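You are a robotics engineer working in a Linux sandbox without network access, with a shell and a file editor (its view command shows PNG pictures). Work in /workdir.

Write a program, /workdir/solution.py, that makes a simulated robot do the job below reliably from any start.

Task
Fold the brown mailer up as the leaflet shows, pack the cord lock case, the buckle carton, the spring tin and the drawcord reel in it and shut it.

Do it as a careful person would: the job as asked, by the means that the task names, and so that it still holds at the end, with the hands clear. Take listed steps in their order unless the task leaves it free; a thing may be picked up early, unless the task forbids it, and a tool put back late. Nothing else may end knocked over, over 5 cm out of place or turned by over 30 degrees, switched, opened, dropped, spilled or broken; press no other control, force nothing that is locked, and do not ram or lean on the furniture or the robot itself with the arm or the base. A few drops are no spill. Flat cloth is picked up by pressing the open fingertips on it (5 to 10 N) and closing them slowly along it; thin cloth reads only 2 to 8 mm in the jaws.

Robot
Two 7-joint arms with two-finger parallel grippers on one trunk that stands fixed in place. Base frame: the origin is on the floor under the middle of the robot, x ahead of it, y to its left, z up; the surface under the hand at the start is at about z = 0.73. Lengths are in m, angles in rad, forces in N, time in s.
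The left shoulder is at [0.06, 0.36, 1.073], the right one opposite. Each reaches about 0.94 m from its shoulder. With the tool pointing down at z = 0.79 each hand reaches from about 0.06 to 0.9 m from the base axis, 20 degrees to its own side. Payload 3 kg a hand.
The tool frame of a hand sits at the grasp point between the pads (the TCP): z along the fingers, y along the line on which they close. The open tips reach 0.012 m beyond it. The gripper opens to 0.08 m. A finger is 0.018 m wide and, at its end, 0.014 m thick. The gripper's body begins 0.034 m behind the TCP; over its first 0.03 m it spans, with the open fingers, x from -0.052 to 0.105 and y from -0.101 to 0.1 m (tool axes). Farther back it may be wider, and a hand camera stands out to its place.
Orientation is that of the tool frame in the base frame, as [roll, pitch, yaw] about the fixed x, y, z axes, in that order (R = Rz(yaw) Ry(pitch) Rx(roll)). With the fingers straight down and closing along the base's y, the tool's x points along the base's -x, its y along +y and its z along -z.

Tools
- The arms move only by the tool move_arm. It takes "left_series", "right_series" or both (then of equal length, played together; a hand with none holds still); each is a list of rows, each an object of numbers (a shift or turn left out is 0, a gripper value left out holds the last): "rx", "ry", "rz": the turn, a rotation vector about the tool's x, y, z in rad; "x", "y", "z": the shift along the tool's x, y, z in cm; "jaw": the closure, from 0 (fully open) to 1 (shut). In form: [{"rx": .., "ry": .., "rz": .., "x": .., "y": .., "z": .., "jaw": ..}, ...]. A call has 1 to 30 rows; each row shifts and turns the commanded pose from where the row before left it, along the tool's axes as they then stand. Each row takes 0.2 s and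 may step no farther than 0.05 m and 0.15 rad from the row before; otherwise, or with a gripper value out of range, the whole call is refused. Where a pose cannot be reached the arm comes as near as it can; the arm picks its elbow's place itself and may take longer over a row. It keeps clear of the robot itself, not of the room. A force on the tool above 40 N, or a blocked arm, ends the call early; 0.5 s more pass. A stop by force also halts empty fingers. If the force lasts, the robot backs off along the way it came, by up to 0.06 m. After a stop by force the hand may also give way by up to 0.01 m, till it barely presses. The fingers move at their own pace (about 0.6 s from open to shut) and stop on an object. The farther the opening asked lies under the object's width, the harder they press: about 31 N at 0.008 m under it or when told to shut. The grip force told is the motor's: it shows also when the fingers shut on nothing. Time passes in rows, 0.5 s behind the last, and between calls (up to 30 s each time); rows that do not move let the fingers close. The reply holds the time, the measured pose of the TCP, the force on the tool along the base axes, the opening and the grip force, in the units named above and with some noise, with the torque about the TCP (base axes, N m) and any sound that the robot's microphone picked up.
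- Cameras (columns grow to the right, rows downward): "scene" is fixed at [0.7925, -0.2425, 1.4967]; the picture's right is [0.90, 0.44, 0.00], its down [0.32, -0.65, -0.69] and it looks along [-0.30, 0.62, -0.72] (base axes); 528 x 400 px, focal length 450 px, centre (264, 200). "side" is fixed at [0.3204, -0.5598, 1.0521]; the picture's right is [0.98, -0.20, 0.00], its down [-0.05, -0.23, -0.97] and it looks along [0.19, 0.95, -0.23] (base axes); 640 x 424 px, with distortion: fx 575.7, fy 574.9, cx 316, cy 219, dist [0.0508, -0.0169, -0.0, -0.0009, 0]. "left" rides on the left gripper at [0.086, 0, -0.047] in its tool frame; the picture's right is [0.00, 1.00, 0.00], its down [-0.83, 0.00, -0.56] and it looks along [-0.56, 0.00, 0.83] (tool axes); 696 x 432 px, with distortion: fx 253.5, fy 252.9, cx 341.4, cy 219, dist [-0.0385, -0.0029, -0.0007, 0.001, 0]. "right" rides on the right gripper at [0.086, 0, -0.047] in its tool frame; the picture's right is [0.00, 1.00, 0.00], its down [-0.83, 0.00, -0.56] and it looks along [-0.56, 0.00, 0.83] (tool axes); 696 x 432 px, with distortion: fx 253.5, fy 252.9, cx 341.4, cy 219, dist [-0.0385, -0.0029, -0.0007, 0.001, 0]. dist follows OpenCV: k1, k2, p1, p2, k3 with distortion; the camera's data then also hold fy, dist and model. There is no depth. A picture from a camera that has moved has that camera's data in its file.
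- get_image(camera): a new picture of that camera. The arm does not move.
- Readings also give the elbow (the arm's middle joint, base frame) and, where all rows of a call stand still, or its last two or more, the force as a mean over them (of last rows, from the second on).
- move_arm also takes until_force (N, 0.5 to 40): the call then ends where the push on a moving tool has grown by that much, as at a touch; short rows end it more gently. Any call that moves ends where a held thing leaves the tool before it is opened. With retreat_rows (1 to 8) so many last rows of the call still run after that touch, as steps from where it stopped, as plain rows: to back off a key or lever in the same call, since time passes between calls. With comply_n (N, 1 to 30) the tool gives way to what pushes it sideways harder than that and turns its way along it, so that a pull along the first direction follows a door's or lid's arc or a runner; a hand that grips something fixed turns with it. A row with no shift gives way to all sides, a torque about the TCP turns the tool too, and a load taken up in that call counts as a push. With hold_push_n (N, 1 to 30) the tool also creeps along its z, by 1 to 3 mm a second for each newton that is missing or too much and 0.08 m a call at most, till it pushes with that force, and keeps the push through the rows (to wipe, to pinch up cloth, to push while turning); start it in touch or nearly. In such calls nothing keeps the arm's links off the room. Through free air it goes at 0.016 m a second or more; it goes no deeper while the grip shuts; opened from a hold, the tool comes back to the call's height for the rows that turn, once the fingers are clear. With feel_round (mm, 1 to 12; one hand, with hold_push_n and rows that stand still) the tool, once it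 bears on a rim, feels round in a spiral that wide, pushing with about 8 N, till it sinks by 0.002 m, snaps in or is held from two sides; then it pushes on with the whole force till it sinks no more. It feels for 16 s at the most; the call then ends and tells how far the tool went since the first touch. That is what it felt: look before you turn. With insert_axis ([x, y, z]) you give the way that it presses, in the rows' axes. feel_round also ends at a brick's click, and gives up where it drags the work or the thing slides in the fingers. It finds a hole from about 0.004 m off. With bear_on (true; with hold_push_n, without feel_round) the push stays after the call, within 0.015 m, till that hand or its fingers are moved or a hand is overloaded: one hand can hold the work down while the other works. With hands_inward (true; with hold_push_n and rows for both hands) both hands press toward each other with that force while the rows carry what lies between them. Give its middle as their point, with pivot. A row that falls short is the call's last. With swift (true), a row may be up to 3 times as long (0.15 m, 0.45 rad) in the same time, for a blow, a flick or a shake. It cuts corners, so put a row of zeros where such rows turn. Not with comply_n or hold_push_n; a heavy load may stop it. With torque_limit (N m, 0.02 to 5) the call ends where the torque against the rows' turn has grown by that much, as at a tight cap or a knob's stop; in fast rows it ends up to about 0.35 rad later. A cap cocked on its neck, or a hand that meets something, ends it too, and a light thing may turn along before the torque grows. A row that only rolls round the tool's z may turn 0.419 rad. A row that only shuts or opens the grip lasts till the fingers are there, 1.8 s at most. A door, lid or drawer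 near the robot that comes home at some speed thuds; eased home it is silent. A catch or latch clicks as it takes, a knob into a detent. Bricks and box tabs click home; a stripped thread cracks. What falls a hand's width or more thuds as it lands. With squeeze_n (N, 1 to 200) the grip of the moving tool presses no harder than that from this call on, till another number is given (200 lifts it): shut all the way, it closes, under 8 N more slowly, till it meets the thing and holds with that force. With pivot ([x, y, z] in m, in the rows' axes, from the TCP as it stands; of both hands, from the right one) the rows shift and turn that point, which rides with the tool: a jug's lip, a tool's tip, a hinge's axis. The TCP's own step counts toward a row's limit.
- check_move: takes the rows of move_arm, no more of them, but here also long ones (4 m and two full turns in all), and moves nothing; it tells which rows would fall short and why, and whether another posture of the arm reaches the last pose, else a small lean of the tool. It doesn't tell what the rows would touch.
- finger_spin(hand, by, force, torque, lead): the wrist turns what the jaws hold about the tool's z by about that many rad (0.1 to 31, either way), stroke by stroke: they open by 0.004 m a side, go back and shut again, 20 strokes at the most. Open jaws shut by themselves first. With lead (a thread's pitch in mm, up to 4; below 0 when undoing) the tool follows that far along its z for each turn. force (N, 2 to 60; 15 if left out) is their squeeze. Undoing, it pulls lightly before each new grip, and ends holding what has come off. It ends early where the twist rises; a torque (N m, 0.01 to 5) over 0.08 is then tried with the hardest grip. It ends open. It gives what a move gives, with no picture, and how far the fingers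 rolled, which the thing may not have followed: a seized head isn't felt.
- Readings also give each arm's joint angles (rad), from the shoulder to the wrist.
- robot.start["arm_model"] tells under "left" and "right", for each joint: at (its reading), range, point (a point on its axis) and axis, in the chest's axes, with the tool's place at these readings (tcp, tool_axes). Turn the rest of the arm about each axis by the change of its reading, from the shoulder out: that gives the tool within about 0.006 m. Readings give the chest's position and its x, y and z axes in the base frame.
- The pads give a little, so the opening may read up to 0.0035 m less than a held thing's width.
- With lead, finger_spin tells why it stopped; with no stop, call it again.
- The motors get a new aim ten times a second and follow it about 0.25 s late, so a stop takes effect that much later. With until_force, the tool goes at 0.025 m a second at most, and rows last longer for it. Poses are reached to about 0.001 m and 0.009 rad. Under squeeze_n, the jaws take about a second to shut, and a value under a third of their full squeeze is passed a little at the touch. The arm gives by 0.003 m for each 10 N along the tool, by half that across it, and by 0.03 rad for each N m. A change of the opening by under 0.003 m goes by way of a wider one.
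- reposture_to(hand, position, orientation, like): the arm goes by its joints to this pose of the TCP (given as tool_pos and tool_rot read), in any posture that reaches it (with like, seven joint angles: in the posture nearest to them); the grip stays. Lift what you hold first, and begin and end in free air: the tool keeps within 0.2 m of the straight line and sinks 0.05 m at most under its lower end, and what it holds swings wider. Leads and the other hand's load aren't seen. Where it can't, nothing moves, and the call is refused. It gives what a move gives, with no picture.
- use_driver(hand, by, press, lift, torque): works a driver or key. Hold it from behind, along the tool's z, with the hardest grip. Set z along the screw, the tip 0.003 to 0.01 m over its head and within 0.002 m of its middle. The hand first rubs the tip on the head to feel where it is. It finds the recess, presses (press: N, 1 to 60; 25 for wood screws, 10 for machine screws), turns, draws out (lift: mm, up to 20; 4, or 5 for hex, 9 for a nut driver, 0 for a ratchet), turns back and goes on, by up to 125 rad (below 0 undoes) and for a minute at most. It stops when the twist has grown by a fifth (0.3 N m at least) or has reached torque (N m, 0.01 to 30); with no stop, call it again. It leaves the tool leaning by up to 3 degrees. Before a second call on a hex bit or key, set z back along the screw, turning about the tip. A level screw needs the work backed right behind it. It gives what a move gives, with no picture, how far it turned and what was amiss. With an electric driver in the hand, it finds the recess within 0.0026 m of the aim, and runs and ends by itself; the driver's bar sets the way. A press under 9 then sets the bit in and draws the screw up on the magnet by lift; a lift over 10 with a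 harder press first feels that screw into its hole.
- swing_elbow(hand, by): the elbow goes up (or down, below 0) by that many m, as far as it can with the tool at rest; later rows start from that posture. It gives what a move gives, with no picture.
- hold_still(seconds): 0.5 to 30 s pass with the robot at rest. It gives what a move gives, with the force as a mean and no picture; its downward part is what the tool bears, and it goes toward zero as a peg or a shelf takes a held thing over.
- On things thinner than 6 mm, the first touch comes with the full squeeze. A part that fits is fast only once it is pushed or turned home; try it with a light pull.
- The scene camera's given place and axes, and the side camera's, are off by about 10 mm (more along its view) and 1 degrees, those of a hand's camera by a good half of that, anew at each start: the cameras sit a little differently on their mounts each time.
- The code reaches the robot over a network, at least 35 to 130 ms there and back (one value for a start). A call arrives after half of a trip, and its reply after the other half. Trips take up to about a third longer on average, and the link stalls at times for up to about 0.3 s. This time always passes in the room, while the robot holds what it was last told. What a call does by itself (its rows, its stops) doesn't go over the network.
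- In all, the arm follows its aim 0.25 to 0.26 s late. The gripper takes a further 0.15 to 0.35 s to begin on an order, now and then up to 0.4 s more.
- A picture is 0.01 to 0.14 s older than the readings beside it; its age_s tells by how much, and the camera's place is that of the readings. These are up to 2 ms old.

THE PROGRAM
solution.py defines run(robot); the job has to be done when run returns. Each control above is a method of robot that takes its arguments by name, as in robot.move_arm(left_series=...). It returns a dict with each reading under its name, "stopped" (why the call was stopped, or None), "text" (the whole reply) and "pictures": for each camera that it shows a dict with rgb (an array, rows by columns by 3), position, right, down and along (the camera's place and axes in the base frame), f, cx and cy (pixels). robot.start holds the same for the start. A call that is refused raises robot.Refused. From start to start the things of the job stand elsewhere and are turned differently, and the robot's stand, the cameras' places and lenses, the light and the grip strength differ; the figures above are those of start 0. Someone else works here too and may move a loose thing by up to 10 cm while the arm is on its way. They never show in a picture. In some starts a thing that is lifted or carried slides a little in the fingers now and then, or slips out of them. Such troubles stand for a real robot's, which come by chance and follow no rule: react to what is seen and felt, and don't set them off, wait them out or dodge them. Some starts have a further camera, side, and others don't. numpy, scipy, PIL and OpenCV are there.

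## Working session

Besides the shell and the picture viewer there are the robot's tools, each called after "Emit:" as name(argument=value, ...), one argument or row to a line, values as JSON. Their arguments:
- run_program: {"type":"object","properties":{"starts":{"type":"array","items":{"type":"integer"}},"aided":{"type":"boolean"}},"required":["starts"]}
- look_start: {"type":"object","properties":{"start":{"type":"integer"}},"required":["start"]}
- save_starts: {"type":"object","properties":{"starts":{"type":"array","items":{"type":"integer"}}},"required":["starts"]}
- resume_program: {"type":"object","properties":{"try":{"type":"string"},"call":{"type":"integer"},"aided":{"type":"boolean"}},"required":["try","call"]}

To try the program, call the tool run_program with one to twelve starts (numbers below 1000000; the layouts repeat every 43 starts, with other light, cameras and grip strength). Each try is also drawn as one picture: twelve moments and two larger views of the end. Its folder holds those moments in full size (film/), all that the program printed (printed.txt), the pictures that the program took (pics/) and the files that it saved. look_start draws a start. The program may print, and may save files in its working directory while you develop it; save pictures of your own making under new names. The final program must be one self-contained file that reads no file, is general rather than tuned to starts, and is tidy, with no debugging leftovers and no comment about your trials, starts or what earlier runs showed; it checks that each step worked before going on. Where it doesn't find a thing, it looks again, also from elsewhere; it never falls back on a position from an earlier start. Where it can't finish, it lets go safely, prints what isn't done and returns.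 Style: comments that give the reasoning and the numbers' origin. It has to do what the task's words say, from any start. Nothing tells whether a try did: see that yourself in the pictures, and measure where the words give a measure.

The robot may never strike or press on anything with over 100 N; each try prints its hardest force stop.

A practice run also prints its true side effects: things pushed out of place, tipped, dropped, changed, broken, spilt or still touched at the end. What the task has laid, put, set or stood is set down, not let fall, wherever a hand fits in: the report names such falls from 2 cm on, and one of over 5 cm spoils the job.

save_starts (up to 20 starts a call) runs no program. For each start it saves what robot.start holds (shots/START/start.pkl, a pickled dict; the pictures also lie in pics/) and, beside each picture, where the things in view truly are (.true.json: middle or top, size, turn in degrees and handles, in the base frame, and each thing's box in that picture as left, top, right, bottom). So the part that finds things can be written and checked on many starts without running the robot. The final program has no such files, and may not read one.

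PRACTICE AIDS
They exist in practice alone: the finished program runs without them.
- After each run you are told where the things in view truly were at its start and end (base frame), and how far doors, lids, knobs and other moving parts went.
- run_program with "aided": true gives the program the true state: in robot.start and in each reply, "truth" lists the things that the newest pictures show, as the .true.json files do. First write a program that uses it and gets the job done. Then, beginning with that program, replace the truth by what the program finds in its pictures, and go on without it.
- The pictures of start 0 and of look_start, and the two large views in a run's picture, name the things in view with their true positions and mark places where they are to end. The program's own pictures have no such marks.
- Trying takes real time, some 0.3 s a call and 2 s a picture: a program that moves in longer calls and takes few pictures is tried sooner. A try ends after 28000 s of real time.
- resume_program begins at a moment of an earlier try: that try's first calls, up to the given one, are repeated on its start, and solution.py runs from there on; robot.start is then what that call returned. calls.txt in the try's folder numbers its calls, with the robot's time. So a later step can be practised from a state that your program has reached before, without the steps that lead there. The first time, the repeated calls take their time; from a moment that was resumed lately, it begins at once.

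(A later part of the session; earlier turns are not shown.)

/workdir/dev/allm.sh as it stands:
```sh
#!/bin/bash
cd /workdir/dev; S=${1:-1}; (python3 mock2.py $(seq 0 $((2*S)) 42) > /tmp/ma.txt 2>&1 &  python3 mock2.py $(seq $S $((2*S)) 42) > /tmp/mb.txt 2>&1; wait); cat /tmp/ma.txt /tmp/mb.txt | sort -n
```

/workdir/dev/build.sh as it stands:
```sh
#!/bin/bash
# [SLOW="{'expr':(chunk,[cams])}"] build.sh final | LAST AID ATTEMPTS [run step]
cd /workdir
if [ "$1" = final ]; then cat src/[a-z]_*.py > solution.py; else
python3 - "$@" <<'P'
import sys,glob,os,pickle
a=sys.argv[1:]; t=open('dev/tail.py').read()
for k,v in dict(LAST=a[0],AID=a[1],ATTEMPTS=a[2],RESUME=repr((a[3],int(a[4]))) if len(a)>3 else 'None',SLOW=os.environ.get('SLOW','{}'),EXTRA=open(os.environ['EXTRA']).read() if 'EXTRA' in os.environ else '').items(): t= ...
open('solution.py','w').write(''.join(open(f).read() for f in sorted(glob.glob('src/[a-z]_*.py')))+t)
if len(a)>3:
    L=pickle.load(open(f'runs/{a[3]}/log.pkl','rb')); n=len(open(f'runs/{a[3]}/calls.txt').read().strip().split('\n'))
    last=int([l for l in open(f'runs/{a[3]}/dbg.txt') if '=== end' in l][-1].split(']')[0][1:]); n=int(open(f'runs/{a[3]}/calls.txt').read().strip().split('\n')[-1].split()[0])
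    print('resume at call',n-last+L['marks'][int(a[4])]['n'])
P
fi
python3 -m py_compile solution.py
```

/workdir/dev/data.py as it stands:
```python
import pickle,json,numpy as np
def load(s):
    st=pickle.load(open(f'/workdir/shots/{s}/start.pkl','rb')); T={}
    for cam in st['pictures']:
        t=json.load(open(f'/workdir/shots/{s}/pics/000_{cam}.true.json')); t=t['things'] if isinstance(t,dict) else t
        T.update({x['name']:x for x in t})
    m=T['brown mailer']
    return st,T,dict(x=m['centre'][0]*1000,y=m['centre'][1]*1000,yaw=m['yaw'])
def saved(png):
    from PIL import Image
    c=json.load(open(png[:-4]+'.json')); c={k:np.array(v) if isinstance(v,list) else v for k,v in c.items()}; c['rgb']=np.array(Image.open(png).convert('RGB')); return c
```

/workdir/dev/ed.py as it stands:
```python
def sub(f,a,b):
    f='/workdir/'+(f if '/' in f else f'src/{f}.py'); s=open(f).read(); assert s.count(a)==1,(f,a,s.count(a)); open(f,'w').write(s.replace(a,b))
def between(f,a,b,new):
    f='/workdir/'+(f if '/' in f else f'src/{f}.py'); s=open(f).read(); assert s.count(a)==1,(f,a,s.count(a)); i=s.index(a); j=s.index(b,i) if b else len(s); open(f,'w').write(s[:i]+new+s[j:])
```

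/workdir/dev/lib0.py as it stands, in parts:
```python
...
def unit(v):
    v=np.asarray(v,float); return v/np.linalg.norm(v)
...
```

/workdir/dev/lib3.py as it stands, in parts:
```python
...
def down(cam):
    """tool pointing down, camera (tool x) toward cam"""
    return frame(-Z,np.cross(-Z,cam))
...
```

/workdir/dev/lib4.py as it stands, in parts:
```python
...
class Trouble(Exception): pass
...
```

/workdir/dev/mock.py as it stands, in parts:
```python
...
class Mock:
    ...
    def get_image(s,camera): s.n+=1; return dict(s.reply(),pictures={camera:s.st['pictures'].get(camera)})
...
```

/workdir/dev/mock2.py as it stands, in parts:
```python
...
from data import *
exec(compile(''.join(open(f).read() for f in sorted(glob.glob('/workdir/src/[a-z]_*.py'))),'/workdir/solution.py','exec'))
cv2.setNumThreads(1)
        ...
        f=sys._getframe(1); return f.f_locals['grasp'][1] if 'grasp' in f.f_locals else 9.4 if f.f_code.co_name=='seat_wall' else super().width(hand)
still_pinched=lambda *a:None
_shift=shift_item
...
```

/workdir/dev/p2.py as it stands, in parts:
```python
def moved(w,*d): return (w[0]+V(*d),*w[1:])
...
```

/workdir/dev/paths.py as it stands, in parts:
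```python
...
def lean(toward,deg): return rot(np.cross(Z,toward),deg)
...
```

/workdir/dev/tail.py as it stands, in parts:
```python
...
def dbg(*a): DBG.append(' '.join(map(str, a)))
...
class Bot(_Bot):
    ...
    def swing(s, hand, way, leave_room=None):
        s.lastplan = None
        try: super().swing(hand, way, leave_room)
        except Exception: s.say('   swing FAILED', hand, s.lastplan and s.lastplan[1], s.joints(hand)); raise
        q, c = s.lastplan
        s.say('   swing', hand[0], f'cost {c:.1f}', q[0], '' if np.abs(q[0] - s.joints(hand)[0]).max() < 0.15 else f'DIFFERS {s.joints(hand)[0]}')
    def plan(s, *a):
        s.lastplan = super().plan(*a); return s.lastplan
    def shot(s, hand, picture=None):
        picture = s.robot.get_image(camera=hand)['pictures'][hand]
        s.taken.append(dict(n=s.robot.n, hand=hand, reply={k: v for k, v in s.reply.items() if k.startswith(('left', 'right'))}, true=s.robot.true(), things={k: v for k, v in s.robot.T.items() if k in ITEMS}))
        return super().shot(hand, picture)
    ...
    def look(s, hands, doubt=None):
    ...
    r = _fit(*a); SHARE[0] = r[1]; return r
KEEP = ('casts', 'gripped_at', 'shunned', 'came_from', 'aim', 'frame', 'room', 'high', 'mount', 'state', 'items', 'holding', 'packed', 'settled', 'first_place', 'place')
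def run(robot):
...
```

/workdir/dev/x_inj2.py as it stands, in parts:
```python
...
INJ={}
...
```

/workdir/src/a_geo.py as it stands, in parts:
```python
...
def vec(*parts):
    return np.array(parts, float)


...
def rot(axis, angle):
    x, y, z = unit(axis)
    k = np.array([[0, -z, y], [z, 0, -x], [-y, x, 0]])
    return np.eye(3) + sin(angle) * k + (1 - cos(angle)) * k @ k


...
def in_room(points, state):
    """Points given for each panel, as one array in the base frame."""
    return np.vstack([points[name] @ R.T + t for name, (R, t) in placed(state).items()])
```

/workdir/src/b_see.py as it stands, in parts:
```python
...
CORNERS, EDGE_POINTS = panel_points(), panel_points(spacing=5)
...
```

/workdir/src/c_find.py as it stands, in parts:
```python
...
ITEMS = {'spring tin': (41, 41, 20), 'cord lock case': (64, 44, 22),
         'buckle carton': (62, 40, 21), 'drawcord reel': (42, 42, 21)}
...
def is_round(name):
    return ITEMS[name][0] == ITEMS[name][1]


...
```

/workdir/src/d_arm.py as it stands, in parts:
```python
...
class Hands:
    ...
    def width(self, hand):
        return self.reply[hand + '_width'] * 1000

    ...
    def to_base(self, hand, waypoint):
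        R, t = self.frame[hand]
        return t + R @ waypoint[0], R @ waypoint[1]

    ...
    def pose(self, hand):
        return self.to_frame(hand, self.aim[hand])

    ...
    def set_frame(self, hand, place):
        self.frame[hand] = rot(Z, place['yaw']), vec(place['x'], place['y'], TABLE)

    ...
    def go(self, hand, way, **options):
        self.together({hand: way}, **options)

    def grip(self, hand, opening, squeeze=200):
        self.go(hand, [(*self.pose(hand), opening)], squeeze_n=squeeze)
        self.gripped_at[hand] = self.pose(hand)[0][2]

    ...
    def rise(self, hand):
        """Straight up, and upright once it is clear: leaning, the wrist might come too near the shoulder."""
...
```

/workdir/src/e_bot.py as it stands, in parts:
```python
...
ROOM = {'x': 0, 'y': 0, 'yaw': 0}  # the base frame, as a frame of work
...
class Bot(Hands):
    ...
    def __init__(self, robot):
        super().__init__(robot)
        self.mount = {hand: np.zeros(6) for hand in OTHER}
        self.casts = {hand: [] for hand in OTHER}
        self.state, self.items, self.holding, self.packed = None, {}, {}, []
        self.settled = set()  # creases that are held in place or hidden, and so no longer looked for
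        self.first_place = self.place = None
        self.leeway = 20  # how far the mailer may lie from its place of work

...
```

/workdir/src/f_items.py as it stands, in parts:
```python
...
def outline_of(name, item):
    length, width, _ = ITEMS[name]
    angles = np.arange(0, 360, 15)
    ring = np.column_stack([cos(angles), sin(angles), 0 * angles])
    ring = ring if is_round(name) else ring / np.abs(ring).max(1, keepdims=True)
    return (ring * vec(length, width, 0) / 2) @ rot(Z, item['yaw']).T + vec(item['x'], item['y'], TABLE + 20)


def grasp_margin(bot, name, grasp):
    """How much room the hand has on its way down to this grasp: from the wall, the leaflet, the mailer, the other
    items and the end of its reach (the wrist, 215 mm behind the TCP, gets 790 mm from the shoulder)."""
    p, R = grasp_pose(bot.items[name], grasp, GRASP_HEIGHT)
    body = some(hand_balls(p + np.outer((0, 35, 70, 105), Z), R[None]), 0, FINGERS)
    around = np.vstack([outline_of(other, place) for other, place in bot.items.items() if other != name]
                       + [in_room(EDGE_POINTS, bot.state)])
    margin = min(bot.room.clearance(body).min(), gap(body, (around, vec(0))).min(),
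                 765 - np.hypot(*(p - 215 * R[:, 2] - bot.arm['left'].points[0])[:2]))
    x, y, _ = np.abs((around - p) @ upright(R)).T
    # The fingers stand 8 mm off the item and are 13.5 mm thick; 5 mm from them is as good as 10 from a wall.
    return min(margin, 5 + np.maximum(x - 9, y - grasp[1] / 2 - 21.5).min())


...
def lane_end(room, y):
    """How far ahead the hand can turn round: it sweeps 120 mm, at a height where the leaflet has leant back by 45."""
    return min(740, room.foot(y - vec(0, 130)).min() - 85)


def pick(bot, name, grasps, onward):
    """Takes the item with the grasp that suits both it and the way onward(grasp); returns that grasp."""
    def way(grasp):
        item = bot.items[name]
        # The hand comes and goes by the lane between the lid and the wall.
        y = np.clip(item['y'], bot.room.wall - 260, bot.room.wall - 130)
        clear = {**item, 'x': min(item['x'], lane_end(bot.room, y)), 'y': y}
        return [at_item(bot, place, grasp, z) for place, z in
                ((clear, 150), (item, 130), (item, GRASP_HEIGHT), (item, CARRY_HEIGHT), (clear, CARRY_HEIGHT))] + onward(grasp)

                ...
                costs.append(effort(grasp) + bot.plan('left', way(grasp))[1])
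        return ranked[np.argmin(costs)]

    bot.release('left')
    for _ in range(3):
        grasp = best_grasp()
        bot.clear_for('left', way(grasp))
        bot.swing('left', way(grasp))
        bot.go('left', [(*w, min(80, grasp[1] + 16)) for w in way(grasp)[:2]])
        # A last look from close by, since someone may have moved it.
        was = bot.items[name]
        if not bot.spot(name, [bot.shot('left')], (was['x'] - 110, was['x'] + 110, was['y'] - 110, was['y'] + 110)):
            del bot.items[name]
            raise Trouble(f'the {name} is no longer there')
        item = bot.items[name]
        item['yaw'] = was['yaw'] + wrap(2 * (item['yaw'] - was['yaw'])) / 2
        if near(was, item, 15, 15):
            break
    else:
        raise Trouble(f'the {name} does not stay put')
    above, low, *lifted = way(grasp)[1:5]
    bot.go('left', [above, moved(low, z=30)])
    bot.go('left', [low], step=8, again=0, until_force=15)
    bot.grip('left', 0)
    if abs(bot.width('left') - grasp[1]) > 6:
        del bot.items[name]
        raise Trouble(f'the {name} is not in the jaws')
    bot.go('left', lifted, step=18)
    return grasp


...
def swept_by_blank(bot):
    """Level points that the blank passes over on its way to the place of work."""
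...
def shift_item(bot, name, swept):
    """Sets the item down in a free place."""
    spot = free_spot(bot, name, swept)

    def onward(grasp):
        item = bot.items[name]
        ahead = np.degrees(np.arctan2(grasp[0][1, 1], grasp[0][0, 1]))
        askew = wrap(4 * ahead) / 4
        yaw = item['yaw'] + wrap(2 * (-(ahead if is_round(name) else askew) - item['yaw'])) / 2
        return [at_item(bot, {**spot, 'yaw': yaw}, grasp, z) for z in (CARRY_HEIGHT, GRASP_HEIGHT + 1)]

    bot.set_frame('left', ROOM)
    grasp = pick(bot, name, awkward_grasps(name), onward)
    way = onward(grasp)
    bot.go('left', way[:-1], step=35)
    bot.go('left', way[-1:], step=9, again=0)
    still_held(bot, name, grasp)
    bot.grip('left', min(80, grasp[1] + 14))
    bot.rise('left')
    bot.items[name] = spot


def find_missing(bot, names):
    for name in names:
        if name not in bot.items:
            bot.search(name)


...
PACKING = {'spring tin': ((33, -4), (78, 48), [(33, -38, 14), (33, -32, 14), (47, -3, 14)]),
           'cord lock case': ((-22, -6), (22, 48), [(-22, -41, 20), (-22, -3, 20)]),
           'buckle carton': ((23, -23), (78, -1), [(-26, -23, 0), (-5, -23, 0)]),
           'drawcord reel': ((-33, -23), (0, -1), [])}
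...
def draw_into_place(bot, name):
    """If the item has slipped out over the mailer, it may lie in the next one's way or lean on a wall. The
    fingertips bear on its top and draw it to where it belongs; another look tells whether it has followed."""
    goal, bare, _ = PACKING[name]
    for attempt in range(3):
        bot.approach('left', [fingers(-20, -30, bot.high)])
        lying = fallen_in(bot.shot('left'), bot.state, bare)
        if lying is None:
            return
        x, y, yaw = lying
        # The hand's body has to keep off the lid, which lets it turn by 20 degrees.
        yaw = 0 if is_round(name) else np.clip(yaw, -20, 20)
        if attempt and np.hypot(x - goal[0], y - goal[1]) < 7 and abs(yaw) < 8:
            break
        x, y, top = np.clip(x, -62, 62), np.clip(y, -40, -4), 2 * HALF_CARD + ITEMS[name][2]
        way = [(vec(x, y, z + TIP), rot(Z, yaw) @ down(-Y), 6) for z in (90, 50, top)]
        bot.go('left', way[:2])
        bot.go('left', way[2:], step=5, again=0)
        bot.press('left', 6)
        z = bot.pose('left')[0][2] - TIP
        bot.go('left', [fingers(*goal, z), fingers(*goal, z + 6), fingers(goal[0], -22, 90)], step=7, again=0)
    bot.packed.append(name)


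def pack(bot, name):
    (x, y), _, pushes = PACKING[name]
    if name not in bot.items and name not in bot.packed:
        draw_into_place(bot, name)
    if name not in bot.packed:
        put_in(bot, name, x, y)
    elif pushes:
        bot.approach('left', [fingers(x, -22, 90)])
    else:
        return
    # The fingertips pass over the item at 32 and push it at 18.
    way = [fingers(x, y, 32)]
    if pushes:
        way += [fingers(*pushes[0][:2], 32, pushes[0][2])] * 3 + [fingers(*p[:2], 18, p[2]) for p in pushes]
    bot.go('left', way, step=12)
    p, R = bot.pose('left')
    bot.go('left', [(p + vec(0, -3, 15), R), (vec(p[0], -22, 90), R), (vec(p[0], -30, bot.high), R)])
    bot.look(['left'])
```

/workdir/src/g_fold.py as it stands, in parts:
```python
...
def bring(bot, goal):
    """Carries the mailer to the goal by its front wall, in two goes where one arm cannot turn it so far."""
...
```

```bash
cd /workdir/dev && python3 - <<'P'
from ed import *
sub('f_items','''def pick(bot''','''def tip_if_on_edge(bot, name):
    """An item that has fallen may stand on edge. Then the jaws meet it 10 mm above where its top should be,
    and their opening tells which way its faces look; the fingers push it over. Tells whether they did."""
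    bot.grip('left', 0, squeeze=10)
    width, (p, R) = bot.width('left'), bot.pose('left')
    bot.grip('left', 80)
    if width < 10:
        return False
    # Away from the camera, which has seen its print, or else to the side with more room.
    over = -unit(R[:, 0] * vec(1, 1, 0))
    if width < ITEMS[name][2] + 8:
        over = max((R[:, 1], -R[:, 1]), key=lambda way: np.linalg.norm(
            surroundings(bot, name) - bot.to_base('left', (p + 35 * way, R))[0], axis=1).min())
    # Pushed by some 25 mm at this height, it leans by 40 degrees and more; it falls from 29 on.
    behind = p - 42 * over
    bot.go('left', [(p + 25 * Z, R)] + [(behind + 25 * Z, R, 0)] * 4 + [(behind, R), (p + 4 * over, R), (p + 25 * Z, R)],
           step=7, again=0)
    return True


def pick(bot''')
sub('f_items','''    around = np.vstack([outline_of(other, place) for other, place in bot.items.items() if other != name]
                       + [in_room(EDGE_POINTS, bot.state)])
''','''    around = surroundings(bot, name)
''')
sub('f_items','''def grasp_margin(''','''def surroundings(bot, name):
    """Points on the other items and on the mailer."""
    return np.vstack([outline_of(other, place) for other, place in bot.items.items() if other != name]
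                     + [in_room(EDGE_POINTS, bot.state)])


def grasp_margin(''')
between('f_items',"    bot.go('left', [above, moved(low, z=30)])","    return grasp",'''    bot.go('left', [above, moved(low, z=40)])
    if name in bot.lifted:
        bot.go('left', [moved(low, z=20)], step=8, again=0, until_force=15)
        if tip_if_on_edge(bot, name):
            del bot.items[name]
            raise Trouble(f'the {name} stood on edge')
        bot.grip('left', opening)
    bot.go('left', [low], step=8, again=0, until_force=15)
    bot.grip('left', 0)
    if abs(bot.width('left') - grasp[1]) > 6:
        del bot.items[name]
        raise Trouble(f'the {name} is not in the jaws')
    bot.lifted.add(name)
    bot.go('left', lifted, step=18)
''')
sub('f_items','''        bot.go('left', [(*w, min(80, grasp[1] + 16)) for w in way(grasp)[:2]])
''','''        opening = min(80, grasp[1] + 16)
        bot.go('left', [(*w, opening) for w in way(grasp)[:2]])
''')
sub('f_items','''    bot.rise('left')
    bot.items[name] = spot
''','''    bot.items[name] = spot
    bot.lifted.remove(name)
    bot.rise('left')
''')
sub('e_bot','''        self.settled = set()''','''        self.lifted = set()  # items that were taken up and not set down on the table again
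        self.settled = set()''')
sub('f_items','''        bot.go('left', way[2:], step=5, again=0)
''','''        with suppress(Trouble):  # the touch comes sooner if it stands on edge
            bot.go('left', way[2:], step=3, again=0, until_force=6)
''')
sub('f_items','''    bot.go('left', [(p + vec(0, -3, 15), R), (vec(p[0], -22, 90), R), (vec(p[0], -30, bot.high), R)])
    bot.look(['left'])
''','''    bot.go('left', [(p + vec(0, -3, 15), R), (vec(p[0], -22, 90), R), (vec(p[0], -30, bot.high), R)])
    bot.look(['left'])
    to_come = [other for other in PACKING if other not in bot.packed]
    if to_come and fallen_in(bot.shot('left'), bot.state, PACKING[to_come[0]][1]):
        bot.packed.remove(name)
        raise Trouble(f'the {name} leaves no room for the {to_come[0]}')
''')
P
sed -i "s/KEEP = ('casts',/KEEP = ('lifted', 'casts',/" tail.py
head -8 x_inj2.py > x_inj3.py; cat >> x_inj3.py <<'P'
N_=list(PACKING)
PLAN={n:[{N_[0]:('edge',0),N_[3]:('edge',90)},{N_[0]:('edge',60),N_[2]:('edge',0)},{N_[0]:('box',0),N_[1]:('edge',0)},{N_[3]:('edge',30),N_[0]:('boxlost',0),N_[1]:('box',0)}][n%4] for n in range(43)}
_put=put_in
def put_in(bot,name,x,y):
    if name not in INJ: return _put(bot,name,x,y)
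    kind,turn=INJ[name]; bring(bot,bot.place); find_missing(bot,[name])
    bot.items['_']=None; del bot.items['_']
    shift_item(bot,name,swept_by_blank(bot)); it=bot.items[name]; bot.set_frame('left',ROOM); L_=ITEMS[name][0]; best=None
    for t in ((turn,turn+180) if is_round(name) else (0,180)):
        for a,b in ((-50,30),(30,-50)):
            c=vec(it['x'],it['y'],0); R0,R1=(rot(Z,t)@lean(Y,k)@down(Y) for k in (a,b))
            way=[(c+z*Z-7*R[:,2],R,w) for z,R,w in ((100,R0,80),(14,R0,80),(14,R0,0),(70,R0,0),(70,R1,0),(ITEMS[name][1]/2+4,R1,0))]
            cost=bot.plan('left',way)[1]
            if best is None or cost<best[0]: best=cost,way,t
    way=best[1]; bot.swing('left',way); bot.go('left',way[:2],step=15); bot.grip('left',0); bot.go('left',way[3:],step=15); bot.grip('left',80); bot.rise('left'); INJ.pop(name)
    bot.robot.get_image(camera='left'); dbg('[0] STOOD',{k:v for k,v in bot.robot.T.get(name,{}).items() if k in('centre','tilt')})
    if kind=='edge':
        del bot.items[name]; bot.lifted.add(name); raise Trouble('INJECTED on edge')
    global plain_grasps
    pg=plain_grasps; plain_grasps=lambda name:[(down(rot(Z,best[2]+t)@Y),L_) for t in (0,180)]; sp=bot.spot; bot.spot=lambda *a:True
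    try: _put(bot,name,x-25*(kind=='boxlost'),y-10*(kind=='boxlost'))
    finally: plain_grasps=pg; del bot.spot
    if kind=='boxlost': bot.packed.remove(name); raise Trouble('INJECTED on edge in box')
_fallen=fallen_in
def fallen_in(*a):
    r=_fallen(*a); dbg('[0] fallen_in',r and np.round(r)); return r
_pack=pack
def pack(bot,name):
    try: _pack(bot,name)
    finally: dbg('[0] ITEM',name,{k:v for k,v in bot.robot.T.get(name,{}).items() if k in('centre','tilt')})
P
cd /workdir; time dev/allm.sh 2>&1 | cut -c1-150
```

```text
0 X420/490 Y124 sim 643 cpu 14 [c]   3:c11 5:c13s0.02j0.6 7:c56s0.01
1 X420/490 Y84 sim 628 cpu 12 [c]   7:c41s0.00 8:g3
2 X420/505 Y36 sim 467 cpu 12 [sd]   0:c16 3:c13 7:c19 !!9 the spring tin leaves no room for the cord lock case
3 X420/490 Y188 sim 683 cpu 15 [cb]   3:c14 5:c15s0.00 7:c94s0.02
4 X420/490 Y34 sim 645 cpu 13 [b]   1:c10 3:c13 7:c25 8:c11 11:c14
5 X382/490 Y134 sim 496 cpu 13 [sd]   3:c16 5:c15s0.00j0.6 7:c62s0.00 9:c11 !!10 the cord lock case leaves no room for the buckle carton
6 X407/490 Y136 sim 651 cpu 14 [b]   3:c13 5:c15s0.00j0.6 7:c63s0.00 12:c57
7 X396/490 Y124 sim 658 cpu 15 [cb]   1:c13 3:c14 5:c13s0.02j0.6 7:c57s0.01 9:c10 11:c12
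8 X420/490 Y78 sim 465 cpu 13 []   2:c13g11 7:c39s0.00 8:g4 !!10 the cord lock case leaves no room for the buckle carton
9 X420/490 Y82 sim 458 cpu 12 []   7:c41s0.00 8:g4 !!10 the cord lock case leaves no room for the buckle carton
10 X404/490 Y32 sim 432 cpu 9 []   3:c14 7:c25 8:c11 !!9 the spring tin leaves no room for the cord lock case
11 X420/490 Y26 sim 656 cpu 14 [d]   3:c14 7:c24 8:c12
12 X377/490 Y142 sim 605 cpu 12 []   3:c15 5:c15s0.00j0.6 7:c66s0.02
13 X420/490 Y24 sim 620 cpu 14 []   3:c14 7:c24 8:c13
14 X420/490 Y30 sim 648 cpu 13 [b]   0:c12 3:c14 7:c24 8:c11
15 X429/529 Y78 sim 487 cpu 17 [bd]   7:c19 8:g10 !!10 the cord lock case leaves no room for the buckle carton
16 X398/490 Y30 sim 622 cpu 15 []   3:c14 5:c13 7:c24 8:c11
17 X420/501 Y28 sim 639 cpu 14 [b]   3:c14 7:c19 8:c10g2
18 X393/490 Y24 sim 662 cpu 14 [sb]   1:c11r1 3:c14 5:c19s0.00 6:s0.00j0.7 7:c24 8:c12 12:c14
19 X420/490 Y132 sim 650 cpu 14 [cb]   3:c11 5:c11j0.6 7:c61s0.00
20 X412/490 Y128 sim 626 cpu 15 []   3:c12 5:c15s0.00j0.6 7:c58s0.00 9:c72s0.02
21 X415/490 Y82 sim 456 cpu 9 []   3:c11 7:c41s0.00 8:g4 !!10 the cord lock case leaves no room for the buckle carton
22 X420/490 Y40 sim 466 cpu 11 []   3:c13 7:c26 8:c11g11 !!10 the cord lock case leaves no room for the buckle carton
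23 X443/543 Y82 sim 623 cpu 14 []   7:c15 8:g8
24 X389/490 Y34 sim 648 cpu 16 [c]   0:c15s0.00 3:c14 5:c20 7:c25 8:c11
25 X420/490 Y132 sim 468 cpu 9 [b]   3:c12 5:c12j0.6 7:c61s0.00 !!10 the cord lock case leaves no room for the buckle carton
26 X420/490 Y30 sim 441 cpu 12 []   3:c14 7:c24 8:c11 !!9 the spring tin leaves no room for the cord lock case
27 X345/480 Y84 sim 641 cpu 15 [d]   3:c19 5:c18s0.00 6:s0.00 7:c45s0.00 8:g1
28 X420/490 Y36 sim 640 cpu 15 [c]   3:c13 7:c25 8:c11
29 X420/490 Y26 sim 488 cpu 12 [sd]   0:c12 1:c12 3:c14 7:c24 8:c12 !!10 the cord lock case leaves no room for the buckle carton
30 X350/485 Y82 sim 634 cpu 15 [s]   3:c19 5:c19s0.00 6:s0.00 7:c42s0.00 8:g3
31 X420/490 Y86 sim 481 cpu 14 [s]   5:c10 7:c42s0.00 8:g3 !!10 the cord lock case leaves no room for the buckle carton
32 X420/490 Y32 sim 627 cpu 13 []   0:c11 3:c13 7:c25 8:c11
33 X420/490 Y128 sim 474 cpu 13 [s]   3:c11 5:c12s0.03j0.6 7:c58s0.00 !!10 the cord lock case leaves no room for the buckle carton
34 X429/529 Y84 sim 635 cpu 12 [b]   7:c21 8:g9
35 X420/490 Y40 sim 656 cpu 14 [cb]   0:c16 3:c13 7:c26 8:c11g11
36 X420/493 Y20 sim 457 cpu 9 []   0:c10 3:c14 7:c22 8:c12g3 !!10 the cord lock case leaves no room for the buckle carton
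37 X420/491 Y132 sim 460 cpu 11 []   3:c12 5:c11j0.6 7:c60s0.00 !!10 the cord lock case leaves no room for the buckle carton
38 X420/490 Y82 sim 652 cpu 14 [d]   7:c41s0.00 8:g4
39 X398/490 Y124 sim 630 cpu 14 [b]   3:c14 5:c15s0.00j0.6 7:c57s0.01 10:c19s0.00
40 X420/490 Y28 sim 644 cpu 17 [b]   0:c11 3:c14 7:c24 8:c11
41 X403/490 Y84 sim 638 cpu 16 []   3:c13 7:c41s0.00 8:g3 12:c16
42 X410/490 Y32 sim 656 cpu 16 [sd]   0:c16 1:c12 3:c14 7:c25 8:c11 11:c31s0.02
real	4m54.256s
user	9m15.234s
sys	0m14.255s
```

```bash
cd /workdir/dev && sed -i "s#glob.glob('/workdir/src/\[a-z\]_\*.py')#glob.glob('/workdir/'+os.environ.get('SRC','src')+'/[a-z]_*.py')#; s/^still_pinched=lambda \*a:None/still_pinched=fallen_in=lambda *a:None/" mock2.py && (SRC=bak/src_089 python3 mock2.py 6 20 42 39 41 > /tmp/a.txt & python3 mock2.py -v 6 20 42 39 | grep -A1 "swing pick" | cut -c1-220; wait; cat /tmp/a.txt)
```

```text
      swing pick left 57 n30 slack 0.03@ 3 3 q6 0.41 jump 0.43 own -29@0 room 88@7 gap 233@ 0 8 4 [-1.3 -1.2  0.8  2.9  0.7  1.4 -0.5] [-1.9 -0.6  2.2  2.6  1.2  0.5 -0.8]
12 packing the drawcord reel sim 22 cpu 2.0 cost 56.8 gap 233 room 88 slack 0.03 jump 0.29
--
      swing pick left 72 n36 slack 0.02@ 3 3 q6 0.34 jump 0.48 own -37@0 room 140@19 gap 239@ 0 8 7 [-0.9 -1.2  0.8  2.9  0.7  1.4  1.4] [-2.2 -0.5  2.3  2.6  1.   0.4 -0.6]
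9 packing the spring tin sim 28 cpu 1.9 cost 72.2 gap 32 room 136 slack 0.02 jump 0.32
--
      swing pick left 12 n15 slack 0.05@ 1 3 q6 0.41 jump 0.41 own 17@4 room 66@0 gap 276@ 10 8 15 [-0.6 -1.   1.1  3.   1.   1.1 -2. ] [-1.5 -0.5  2.   2.8  1.4  0.5 -2.4]
1 making room sim 30 cpu 1.5 cost 12.1 gap 266 room 28 slack 0.05 jump 0.28
--
      swing pick left 31 n37 slack 0.02@ 3 3 q6 0.45 jump 0.41 own -6@4 room 71@1 gap 200@ 30 11 25 [-0.7 -1.2  0.8  2.9  0.7  1.4  1.7] [-1.8 -0.5  2.2  2.6  1.1  0.5 -0.2]
11 packing the buckle carton sim 28 cpu 1.2 cost 30.6 gap 193 room 35 slack 0.02 jump 0.27
--
      swing pick left 19 n31 slack 0.00@ 4 3 q6 0.02 jump 0.27 own 63@7 room 135@6 gap 350@ 30 18 26 [-0.1 -0.8  0.   2.9  0.   1.1 -1.3] [ 0.2  0.3 -0.2  2.7  0.3  0.2 -0.3]
10 packing the cord lock case sim 23 cpu 0.5 cost 18.7 gap 279 room 67 slack 0.00 jump 0.17
6 X407/490 Y136 sim 650 cpu 14 [b]   3:c13 5:c15s0.00j0.6 7:c63s0.00 12:c57
20 X403/490 Y128 sim 636 cpu 14 [s]   1:c27s0.01j0.7 3:c14 5:c14s0.01j0.6 7:c58s0.00
42 X413/490 Y32 sim 655 cpu 15 [sd]   0:c16 3:c14 7:c25 8:c11 11:c31s0.02
39 X403/490 Y124 sim 629 cpu 13 [b]   3:c14 5:c14s0.01j0.6 7:c57s0.01 10:c19s0.00
41 X389/490 Y84 sim 637 cpu 15 []   3:c16 7:c41s0.00 8:g3 12:c16
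```

```bash
cd /workdir/dev && python3 - <<'P'
from ed import *
sub('f_items','''        # The hand comes and goes by the lane between the lid and the wall.
''','''        # The hand comes and goes by the lane between the lid and the wall, not too near its own shoulder.
''')
sub('f_items',"'x': min(item['x'], lane_end(bot.room, y))","'x': np.clip(item['x'], 380, lane_end(bot.room, y))")
P
(python3 mock2.py -v 42 39 | grep -A1 "swing pick" | cut -c1-220 > /tmp/a.txt & python3 mock2.py -v 6 20 | grep -A1 "swing pick" | cut -c1-220; wait; cat /tmp/a.txt); cd /workdir; EXTRA=dev/x_inj3.py dev/build.sh 16 0 6
```

```text
      swing pick left 27 n29 slack 0.02@ 5 3 q6 0.14 jump 0.80 own 10@0 room 71@28 gap 282@ 0 6 7 [-1.2 -0.9  0.9  2.7  0.7  1.2 -0.9] [-2.2 -0.4  2.4  2.6  0.9  0.4 -0.6]
12 packing the drawcord reel sim 20 cpu 0.6 cost 26.9 gap 282 room 77 slack 0.02 jump 0.71
--
      swing pick left 44 n29 slack 0.02@ 4 3 q6 0.20 jump 0.64 own -14@0 room 140@12 gap 239@ 22 11 25 [-1.  -1.   0.8  2.8  0.7  1.3 -1.2] [-1.8 -0.6  2.2  2.6  1.1  0.5 -0.6]
9 packing the spring tin sim 25 cpu 1.9 cost 43.8 gap 32 room 140 slack 0.02 jump 0.53
      swing pick left 10 n16 slack 0.09@ 3 3 q6 0.31 jump 0.49 own 15@0 room 69@3 gap 291@ 11 8 15 [-0.8 -0.8  1.1  2.9  0.9  1.  -2. ] [-1.6 -0.4  2.1  2.8  1.3  0.4 -2.3]
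1 making room sim 30 cpu 1.5 cost 10.2 gap 274 room 28 slack 0.09 jump 0.35
--
      swing pick left 34 n30 slack 0.01@ 4 3 q6 0.14 jump 0.80 own 6@0 room 73@4 gap 198@ 23 11 25 [-0.8 -1.   0.8  2.8  0.7  1.2 -1.4] [-1.7 -0.6  2.3  2.5  1.   0.5 -0.3]
11 packing the buckle carton sim 26 cpu 1.1 cost 34.1 gap 193 room 33 slack 0.01 jump 0.71
--
      swing pick left 19 n30 slack 0.00@ 4 3 q6 0.02 jump 0.27 own 63@7 room 136@6 gap 350@ 29 18 26 [-0.1 -0.7  0.   2.8  0.   1.  -1.3] [ 0.3  0.3 -0.2  2.7  0.3  0.2 -0.2]
10 packing the cord lock case sim 23 cpu 0.5 cost 18.7 gap 279 room 76 slack 0.00 jump 0.17
```

```bash
cd /workdir/dev && python3 - <<'P'
from ed import *
sub('f_items','''        # The hand comes and goes by the lane between the lid and the wall, not too near its own shoulder.
''','''        # The hand comes and goes by the lane between the lid and the wall.
''')
sub('f_items',"'x': np.clip(item['x'], 380, lane_end(bot.room, y))","'x': min(item['x'], lane_end(bot.room, y))")
P
grep -h "room \|SPOT spring" ../runs/076_start192/dbg.txt | cut -c1-120; cd /workdir; EXTRA=dev/x_inj3.py dev/build.sh 12 0 6
```

```text
[14] SPOT spring tin (338,354) err(0.9,-2.7) 0 score 0.81
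[14] room 254.0 652.0 750.0 {'x': np.float64(403.0), 'y': 132.0, 'yaw': -90} {'x': 490, 'y': 132.0, 'yaw': -90} {'left':
[14] === 1 making room t=25 real 24
[17] SPOT spring tin (339,356) err(2.4,-1.2) 0 score 0.85
[276] SPOT spring tin (623,410) err(2.7,0.2) 0 score 0.85
[289] SPOT spring tin (685,470) err(2.4,-2.2) 0 score 0.83
[293] SPOT spring tin (683,468) err(-0.1,-4.3) 0 score 0.83
```

Emit:
run_program(
  starts=[20,21,22,23],
  aided=true,
)

```text
start 20: the program ran to its end; ended at 634 s after 321 calls; force stops 0; side effects: none; picture: runs/091_start20/film.png
truly, at the start (base frame, m): brown mailer middle [0.464, 0.171, 0.731], turned -118.0 degrees; cord lock case middle [0.429, 0.438, 0.741], turned -10.0 degrees; brown mailer inside top [0.467, 0.169, 0.733], turned -118.0 degrees; buckle carton middle [0.587, 0.532, 0.74], turned 15.0 degrees; spring tin middle [0.337, 0.357, 0.74], turned 50.0 degrees; drawcord reel middle [0.507, 0.45, 0.74], turned 107.0 degrees; brown mailer right back ear middle [0.483, 0.031, 0.731], turned to 0.0 degrees (shut 90.0, open 0.0); brown mailer right outer wall middle [0.406, 0.063, 0.731], turned to -0.0 degrees (shut 90.0, open 0.0); brown mailer right lid wing middle [0.563, 0.0, 0.731], turned to 0.0 degrees (shut 90.0, open 0.0); brown mailer right wall top middle [0.391, 0.034, 0.731], turned to 0.0 degrees (shut 90.0, open 0.0); brown mailer back wall middle [0.538, 0.131, 0.731], turned to -0.0 degrees (shut 90.0, open 0.0); brown mailer right inner wall middle [0.375, 0.006, 0.731], turned to 0.0 degrees (shut 90.0, open 0.0); brown mailer lid middle [0.611, 0.091, 0.731], turned to -0.0 degrees (shut 90.0, open 0.0); brown mailer right front ear middle [0.336, 0.109, 0.731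], turned to -0.0 degrees (shut 90.0, open 0.0); liner ring middle [0.425, -0.165, 0.75], turned -90.0 degrees; brown mailer front wall middle [0.39, 0.211, 0.731], turned to 0.0 degrees (shut 90.0, open 0.0)
truly, at the end (base frame, m): brown mailer middle [0.485, 0.13, 0.731], turned -89.0 degrees; cord lock case middle [0.513, 0.153, 0.744], turned -89.0 degrees; brown mailer inside top [0.489, 0.13, 0.733], turned -89.0 degrees; buckle carton middle [0.464, 0.089, 0.743], turned -89.0 degrees; spring tin middle [0.513, 0.086, 0.743], turned 67.0 degrees; drawcord reel middle [0.46, 0.163, 0.743], turned 109.0 degrees; brown mailer tuck flap middle [0.547, 0.132, 0.922], turned to 0.4 degrees (shut 90.0, open 0.0); brown mailer lid middle [0.547, 0.132, 0.843], turned to 5.3 degrees (shut 90.0, open 0.0); brown mailer left lid wing middle [0.545, 0.235, 0.844], turned to -0.6 degrees (shut 90.0, open 0.0); brown mailer right lid wing middle [0.549, 0.029, 0.844], turned to -0.0 degrees (shut 90.0, open 0.0); brown mailer left wall top middle [0.483, 0.221, 0.79], turned to 87.0 degrees (shut 90.0, open 0.0); brown mailer right wall top middle [0.487, 0.04, 0.79], turned to 82.5 degrees (shut 90.0, open 0.0); brown mailer front wall middle [0.429, 0.129, 0.76], turned to 89.2 degrees (shut 90.0, open 0.0); brown mailer left inner wall middle [0.483, 0.217, 0.761], turned to 92.3 degrees (shut 90.0, open 0.0); brown mailer left front ear middle [0.452, 0.22, 0.759], turned to 89.5 degrees (shut 90.0, open 0.0); brown mailer left outer wall middle [0.483, 0.224, 0.761], turned to 89.5 degrees (shut 90.0, open 0.0)
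truly, parts that move: brown mailer right back ear turns from 90 (shut) to 0 (open) degrees: 0 at the start, 0 to 144.6 on the way, 89.4 at the end; brown mailer right outer wall turns from 90 (shut) to 0 (open) degrees: -0 at the start, -0 to 92.8 on the way, 89.5 at the end; brown mailer right lid wing turns from 90 (shut) to 0 (open) degrees: 0 at the start, -0.8 to 0.8 on the way, -0 at the end; brown mailer right wall top turns from 90 (shut) to 0 (open) degrees: 0 at the start, -0.5 to 96.6 on the way, 82.5 at the end; brown mailer back wall turns from 90 (shut) to 0 (open) degrees: -0 at the start, -0 to 84.4 on the way, 84.4 at the end; brown mailer right inner wall turns from 90 (shut) to 0 (open) degrees: 0 at the start, 0 to 108.1 on the way, 96.8 at the end; brown mailer lid turns from 90 (shut) to 0 (open) degrees: -0 at the start, -0 to 13.2 on the way, 5.3 at the end; brown mailer right front ear turns from 90 (shut) to 0 (open) degrees: -0 at the start, -0 to 95.9 on the way, 89.5 at the end
[321] === end t=634 real 440 rbe=89? rO=90? rP=82 B=84? rI=9

start 21: the program ran to its end; ended at 663 s after 330 calls; force stops 2, the hardest at 40 N; side effects: none; picture: runs/091_start21/film.png
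truly, at the start (base frame, m): brown mailer middle [0.497, 0.201, 0.731], turned -149.0 degrees; cord lock case middle [0.688, 0.492, 0.741], turned -38.0 degrees; brown mailer inside top [0.499, 0.198, 0.733], turned -149.0 degrees; buckle carton middle [0.588, 0.514, 0.74], turned 35.0 degrees; spring tin middle [0.555, 0.43, 0.74], turned -42.0 degrees; drawcord reel middle [0.384, 0.467, 0.74], turned 173.0 degrees; brown mailer right lid wing middle [0.494, 0.004, 0.731], turned to 0.0 degrees (shut 90.0, open 0.0); brown mailer right back ear middle [0.441, 0.072, 0.731], turned to 0.0 degrees (shut 90.0, open 0.0); brown mailer back wall middle [0.54, 0.129, 0.731], turned to -0.0 degrees (shut 90.0, open 0.0); brown mailer lid middle [0.582, 0.057, 0.731], turned to -0.0 degrees (shut 90.0, open 0.0); brown mailer right outer wall middle [0.391, 0.139, 0.731], turned to -0.0 degrees (shut 90.0, open 0.0); brown mailer right wall top middle [0.364, 0.122, 0.731], turned to 0.0 degrees (shut 90.0, open 0.0); brown mailer tuck flap middle [0.623, -0.011, 0.731], turned to -0.0 degrees (shut 90.0, open 0.0); brown mailer right inner wall middle [0.336, 0.106, 0.731], turned to 0.0 degrees (shut 90.0, open 0.0); brown mailer left lid wing middle [0.671, 0.11, 0.731], turned to 0.0 degrees (shut 90.0, open 0.0); brown mailer left front ear middle [0.552, 0.331, 0.731], turned to -0.0 degrees (shut 90.0, open 0.0)
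truly, at the end (base frame, m): brown mailer middle [0.487, 0.079, 0.731], turned -91.0 degrees; cord lock case middle [0.516, 0.1, 0.744], turned 89.0 degrees; brown mailer inside top [0.491, 0.079, 0.733], turned -91.0 degrees; buckle carton middle [0.464, 0.039, 0.743], turned -91.0 degrees; spring tin middle [0.512, 0.032, 0.743], turned 50.0 degrees; drawcord reel middle [0.462, 0.112, 0.743], turned -157.0 degrees; brown mailer tuck flap middle [0.556, 0.078, 0.922], turned to 0.5 degrees (shut 90.0, open 0.0); brown mailer lid middle [0.551, 0.078, 0.843], turned to 1.8 degrees (shut 90.0, open 0.0); brown mailer left lid wing middle [0.553, 0.181, 0.844], turned to -0.4 degrees (shut 90.0, open 0.0); brown mailer left wall top middle [0.489, 0.169, 0.79], turned to 87.7 degrees (shut 90.0, open 0.0); brown mailer right lid wing middle [0.55, -0.026, 0.844], turned to -1.3 degrees (shut 90.0, open 0.0); brown mailer right wall top middle [0.486, -0.012, 0.79], turned to 83.9 degrees (shut 90.0, open 0.0); brown mailer front wall middle [0.431, 0.08, 0.76], turned to 89.5 degrees (shut 90.0, open 0.0); brown mailer left inner wall middle [0.488, 0.165, 0.761], turned to 91.6 degrees (shut 90.0, open 0.0); brown mailer left front ear middle [0.457, 0.169, 0.759], turned to 89.5 degrees (shut 90.0, open 0.0); brown mailer left outer wall middle [0.489, 0.172, 0.761], turned to 89.5 degrees (shut 90.0, open 0.0)
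truly, parts that move: brown mailer right lid wing turns from 90 (shut) to 0 (open) degrees: 0 at the start, -2.3 to 1.4 on the way, -1.3 at the end; brown mailer right back ear turns from 90 (shut) to 0 (open) degrees: 0 at the start, 0 to 145 on the way, 89.4 at the end; brown mailer back wall turns from 90 (shut) to 0 (open) degrees: -0 at the start, -0.1 to 84.6 on the way, 84.6 at the end; brown mailer lid turns from 90 (shut) to 0 (open) degrees: -0 at the start, -0 to 9 on the way, 1.8 at the end; brown mailer right outer wall turns from 90 (shut) to 0 (open) degrees: -0 at the start, -0 to 92.9 on the way, 89.5 at the end; brown mailer right wall top turns from 90 (shut) to 0 (open) degrees: 0 at the start, -0.4 to 95.9 on the way, 83.9 at the end; brown mailer tuck flap turns from 90 (shut) to 0 (open) degrees: -0 at the start, -0 to 2 on the way, 0.5 at the end; brown mailer right inner wall turns from 90 (shut) to 0 (open) degrees: 0 at the start, 0 to 109.5 on the way, 95.4 at the end
[330] === end t=663 real 460 rbe=89? B=85? rO=90? rP=84 rI=9

start 22: the program ran to its end; ended at 620 s after 314 calls; force stops 0; side effects: none; picture: runs/091_start22/film.png
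truly, at the start (base frame, m): brown mailer middle [0.48, 0.083, 0.731], turned -106.0 degrees; cord lock case middle [0.631, 0.322, 0.741], turned 156.0 degrees; brown mailer inside top [0.484, 0.082, 0.733], turned -106.0 degrees; buckle carton middle [0.76, 0.282, 0.74], turned -96.0 degrees; spring tin middle [0.462, 0.352, 0.74], turned 161.0 degrees; drawcord reel middle [0.635, 0.397, 0.74], turned -175.0 degrees; brown mailer back wall middle [0.561, 0.059, 0.731], turned to -0.0 degrees (shut 90.0, open 0.0); brown mailer right outer wall middle [0.445, -0.034, 0.731], turned to -0.0 degrees (shut 90.0, open 0.0); brown mailer right back ear middle [0.527, -0.05, 0.731], turned to 0.0 degrees (shut 90.0, open 0.0); brown mailer front wall middle [0.399, 0.107, 0.731], turned to 0.0 degrees (shut 90.0, open 0.0); brown mailer right wall top middle [0.436, -0.065, 0.731], turned to 0.0 degrees (shut 90.0, open 0.0); brown mailer right front ear middle [0.368, -0.003, 0.731], turned to -0.0 degrees (shut 90.0, open 0.0); brown mailer right inner wall middle [0.427, -0.096, 0.731], turned to 0.0 degrees (shut 90.0, open 0.0); brown mailer lid middle [0.64, 0.036, 0.731], turned to -0.0 degrees (shut 90.0, open 0.0); brown mailer left outer wall middle [0.514, 0.201, 0.731], turned to -0.0 degrees (shut 90.0, open 0.0); brown mailer right lid wing middle [0.612, -0.063, 0.731], turned to 0.0 degrees (shut 90.0, open 0.0)
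truly, at the end (base frame, m): brown mailer middle [0.486, 0.036, 0.731], turned -91.0 degrees; cord lock case middle [0.514, 0.058, 0.744], turned -90.0 degrees; brown mailer inside top [0.49, 0.036, 0.733], turned -91.0 degrees; buckle carton middle [0.464, -0.004, 0.743], turned -91.0 degrees; spring tin middle [0.513, -0.009, 0.743], turned 167.0 degrees; drawcord reel middle [0.462, 0.07, 0.743], turned -86.0 degrees; brown mailer tuck flap middle [0.557, 0.035, 0.922], turned to 0.6 degrees (shut 90.0, open 0.0); brown mailer lid middle [0.551, 0.035, 0.843], turned to 1.3 degrees (shut 90.0, open 0.0); brown mailer left lid wing middle [0.553, 0.138, 0.844], turned to -0.7 degrees (shut 90.0, open 0.0); brown mailer right lid wing middle [0.55, -0.068, 0.844], turned to -0.5 degrees (shut 90.0, open 0.0); brown mailer left wall top middle [0.487, 0.126, 0.79], turned to 88.7 degrees (shut 90.0, open 0.0); brown mailer right wall top middle [0.485, -0.055, 0.79], turned to 82.0 degrees (shut 90.0, open 0.0); brown mailer front wall middle [0.43, 0.036, 0.76], turned to 89.2 degrees (shut 90.0, open 0.0); brown mailer left inner wall middle [0.487, 0.122, 0.761], turned to 90.6 degrees (shut 90.0, open 0.0); brown mailer left front ear middle [0.455, 0.126, 0.76], turned to 89.5 degrees (shut 90.0, open 0.0); brown mailer left outer wall middle [0.487, 0.129, 0.761], turned to 89.5 degrees (shut 90.0, open 0.0)
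truly, parts that move: brown mailer back wall turns from 90 (shut) to 0 (open) degrees: -0 at the start, -0.1 to 84.3 on the way, 84.2 at the end; brown mailer right outer wall turns from 90 (shut) to 0 (open) degrees: -0 at the start, -0.3 to 93.2 on the way, 89.5 at the end; brown mailer right back ear turns from 90 (shut) to 0 (open) degrees: 0 at the start, 0 to 144.9 on the way, 89.4 at the end; brown mailer front wall turns from 90 (shut) to 0 (open) degrees: 0 at the start, 0 to 124.7 on the way, 89.2 at the end; brown mailer right wall top turns from 90 (shut) to 0 (open) degrees: 0 at the start, -0.5 to 96.6 on the way, 82 at the end; brown mailer right front ear turns from 90 (shut) to 0 (open) degrees: -0 at the start, -0 to 96.9 on the way, 89.5 at the end; brown mailer right inner wall turns from 90 (shut) to 0 (open) degrees: 0 at the start, 0 to 110.5 on the way, 97.2 at the end; brown mailer lid turns from 90 (shut) to 0 (open) degrees: -0 at the start, -0 to 8.1 on the way, 1.3 at the end
[314] === end t=620 real 433 B=84? rO=90? rbe=89? F=89 rP=82

start 23: the program ran to its end; ended at 591 s after 304 calls; force stops 1, the hardest at 40 N; side effects: none; picture: runs/091_start23/film.png
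truly, at the start (base frame, m): brown mailer middle [0.49, 0.133, 0.731], turned -97.0 degrees; cord lock case middle [0.788, 0.446, 0.741], turned 107.0 degrees; brown mailer inside top [0.494, 0.132, 0.733], turned -97.0 degrees; buckle carton middle [0.537, 0.467, 0.74], turned -138.0 degrees; spring tin middle [0.616, 0.314, 0.74], turned -76.0 degrees; drawcord reel middle [0.692, 0.425, 0.74], turned 172.0 degrees; brown mailer right front ear middle [0.393, 0.03, 0.731], turned to -0.0 degrees (shut 90.0, open 0.0); brown mailer right outer wall middle [0.475, 0.011, 0.731], turned to -0.0 degrees (shut 90.0, open 0.0); brown mailer front wall middle [0.407, 0.143, 0.731], turned to -0.0 degrees (shut 90.0, open 0.0); brown mailer right wall top middle [0.471, -0.021, 0.731], turned to 0.0 degrees (shut 90.0, open 0.0); brown mailer right inner wall middle [0.467, -0.052, 0.731], turned to 0.0 degrees (shut 90.0, open 0.0); brown mailer right back ear middle [0.558, 0.009, 0.731], turned to 0.0 degrees (shut 90.0, open 0.0); brown mailer back wall middle [0.574, 0.122, 0.731], turned to -0.0 degrees (shut 90.0, open 0.0); brown mailer left front ear middle [0.422, 0.257, 0.731], turned to -0.0 degrees (shut 90.0, open 0.0); brown mailer left inner wall middle [0.514, 0.318, 0.731], turned to 0.0 degrees (shut 90.0, open 0.0); brown mailer left outer wall middle [0.505, 0.254, 0.731], turned to -0.0 degrees (shut 90.0, open 0.0)
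truly, at the end (base frame, m): brown mailer middle [0.536, 0.079, 0.731], turned -90.0 degrees; cord lock case middle [0.563, 0.1, 0.744], turned 90.0 degrees; brown mailer inside top [0.54, 0.079, 0.733], turned -90.0 degrees; buckle carton middle [0.514, 0.037, 0.743], turned -90.0 degrees; spring tin middle [0.564, 0.036, 0.743], turned -131.0 degrees; drawcord reel middle [0.512, 0.111, 0.743], turned -158.0 degrees; brown mailer tuck flap middle [0.604, 0.078, 0.922], turned to 0.7 degrees (shut 90.0, open 0.0); brown mailer lid middle [0.6, 0.078, 0.843], turned to 2.9 degrees (shut 90.0, open 0.0); brown mailer left lid wing middle [0.601, 0.182, 0.844], turned to -0.2 degrees (shut 90.0, open 0.0); brown mailer left wall top middle [0.537, 0.169, 0.79], turned to 88.0 degrees (shut 90.0, open 0.0); brown mailer right lid wing middle [0.6, -0.025, 0.844], turned to -1.3 degrees (shut 90.0, open 0.0); brown mailer right wall top middle [0.536, -0.012, 0.79], turned to 85.4 degrees (shut 90.0, open 0.0); brown mailer front wall middle [0.481, 0.079, 0.76], turned to 89.7 degrees (shut 90.0, open 0.0); brown mailer left inner wall middle [0.537, 0.165, 0.761], turned to 91.3 degrees (shut 90.0, open 0.0); brown mailer left front ear middle [0.506, 0.169, 0.759], turned to 89.5 degrees (shut 90.0, open 0.0); brown mailer left outer wall middle [0.537, 0.172, 0.761], turned to 89.5 degrees (shut 90.0, open 0.0)
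truly, parts that move: brown mailer right front ear turns from 90 (shut) to 0 (open) degrees: -0 at the start, -0.1 to 93.7 on the way, 89.5 at the end; brown mailer right outer wall turns from 90 (shut) to 0 (open) degrees: -0 at the start, -0 to 91.7 on the way, 89.5 at the end; brown mailer front wall turns from 90 (shut) to 0 (open) degrees: -0 at the start, -0.1 to 124.4 on the way, 89.7 at the end; brown mailer right wall top turns from 90 (shut) to 0 (open) degrees: 0 at the start, -0.5 to 98.5 on the way, 85.4 at the end; brown mailer right inner wall turns from 90 (shut) to 0 (open) degrees: 0 at the start, 0 to 109.9 on the way, 93.9 at the end; brown mailer right back ear turns from 90 (shut) to 0 (open) degrees: 0 at the start, 0 to 144.2 on the way, 89.4 at the end; brown mailer back wall turns from 90 (shut) to 0 (open) degrees: -0 at the start, -0.6 to 84.4 on the way, 84.4 at the end; brown mailer left front ear turns from 90 (shut) to 0 (open) degrees: -0 at the start, -0.4 to 90 on the way, 89.5 at the end
[304] === end t=591 real 414 rfe=90? rO=90? F=90 rP=85 rI=94
```

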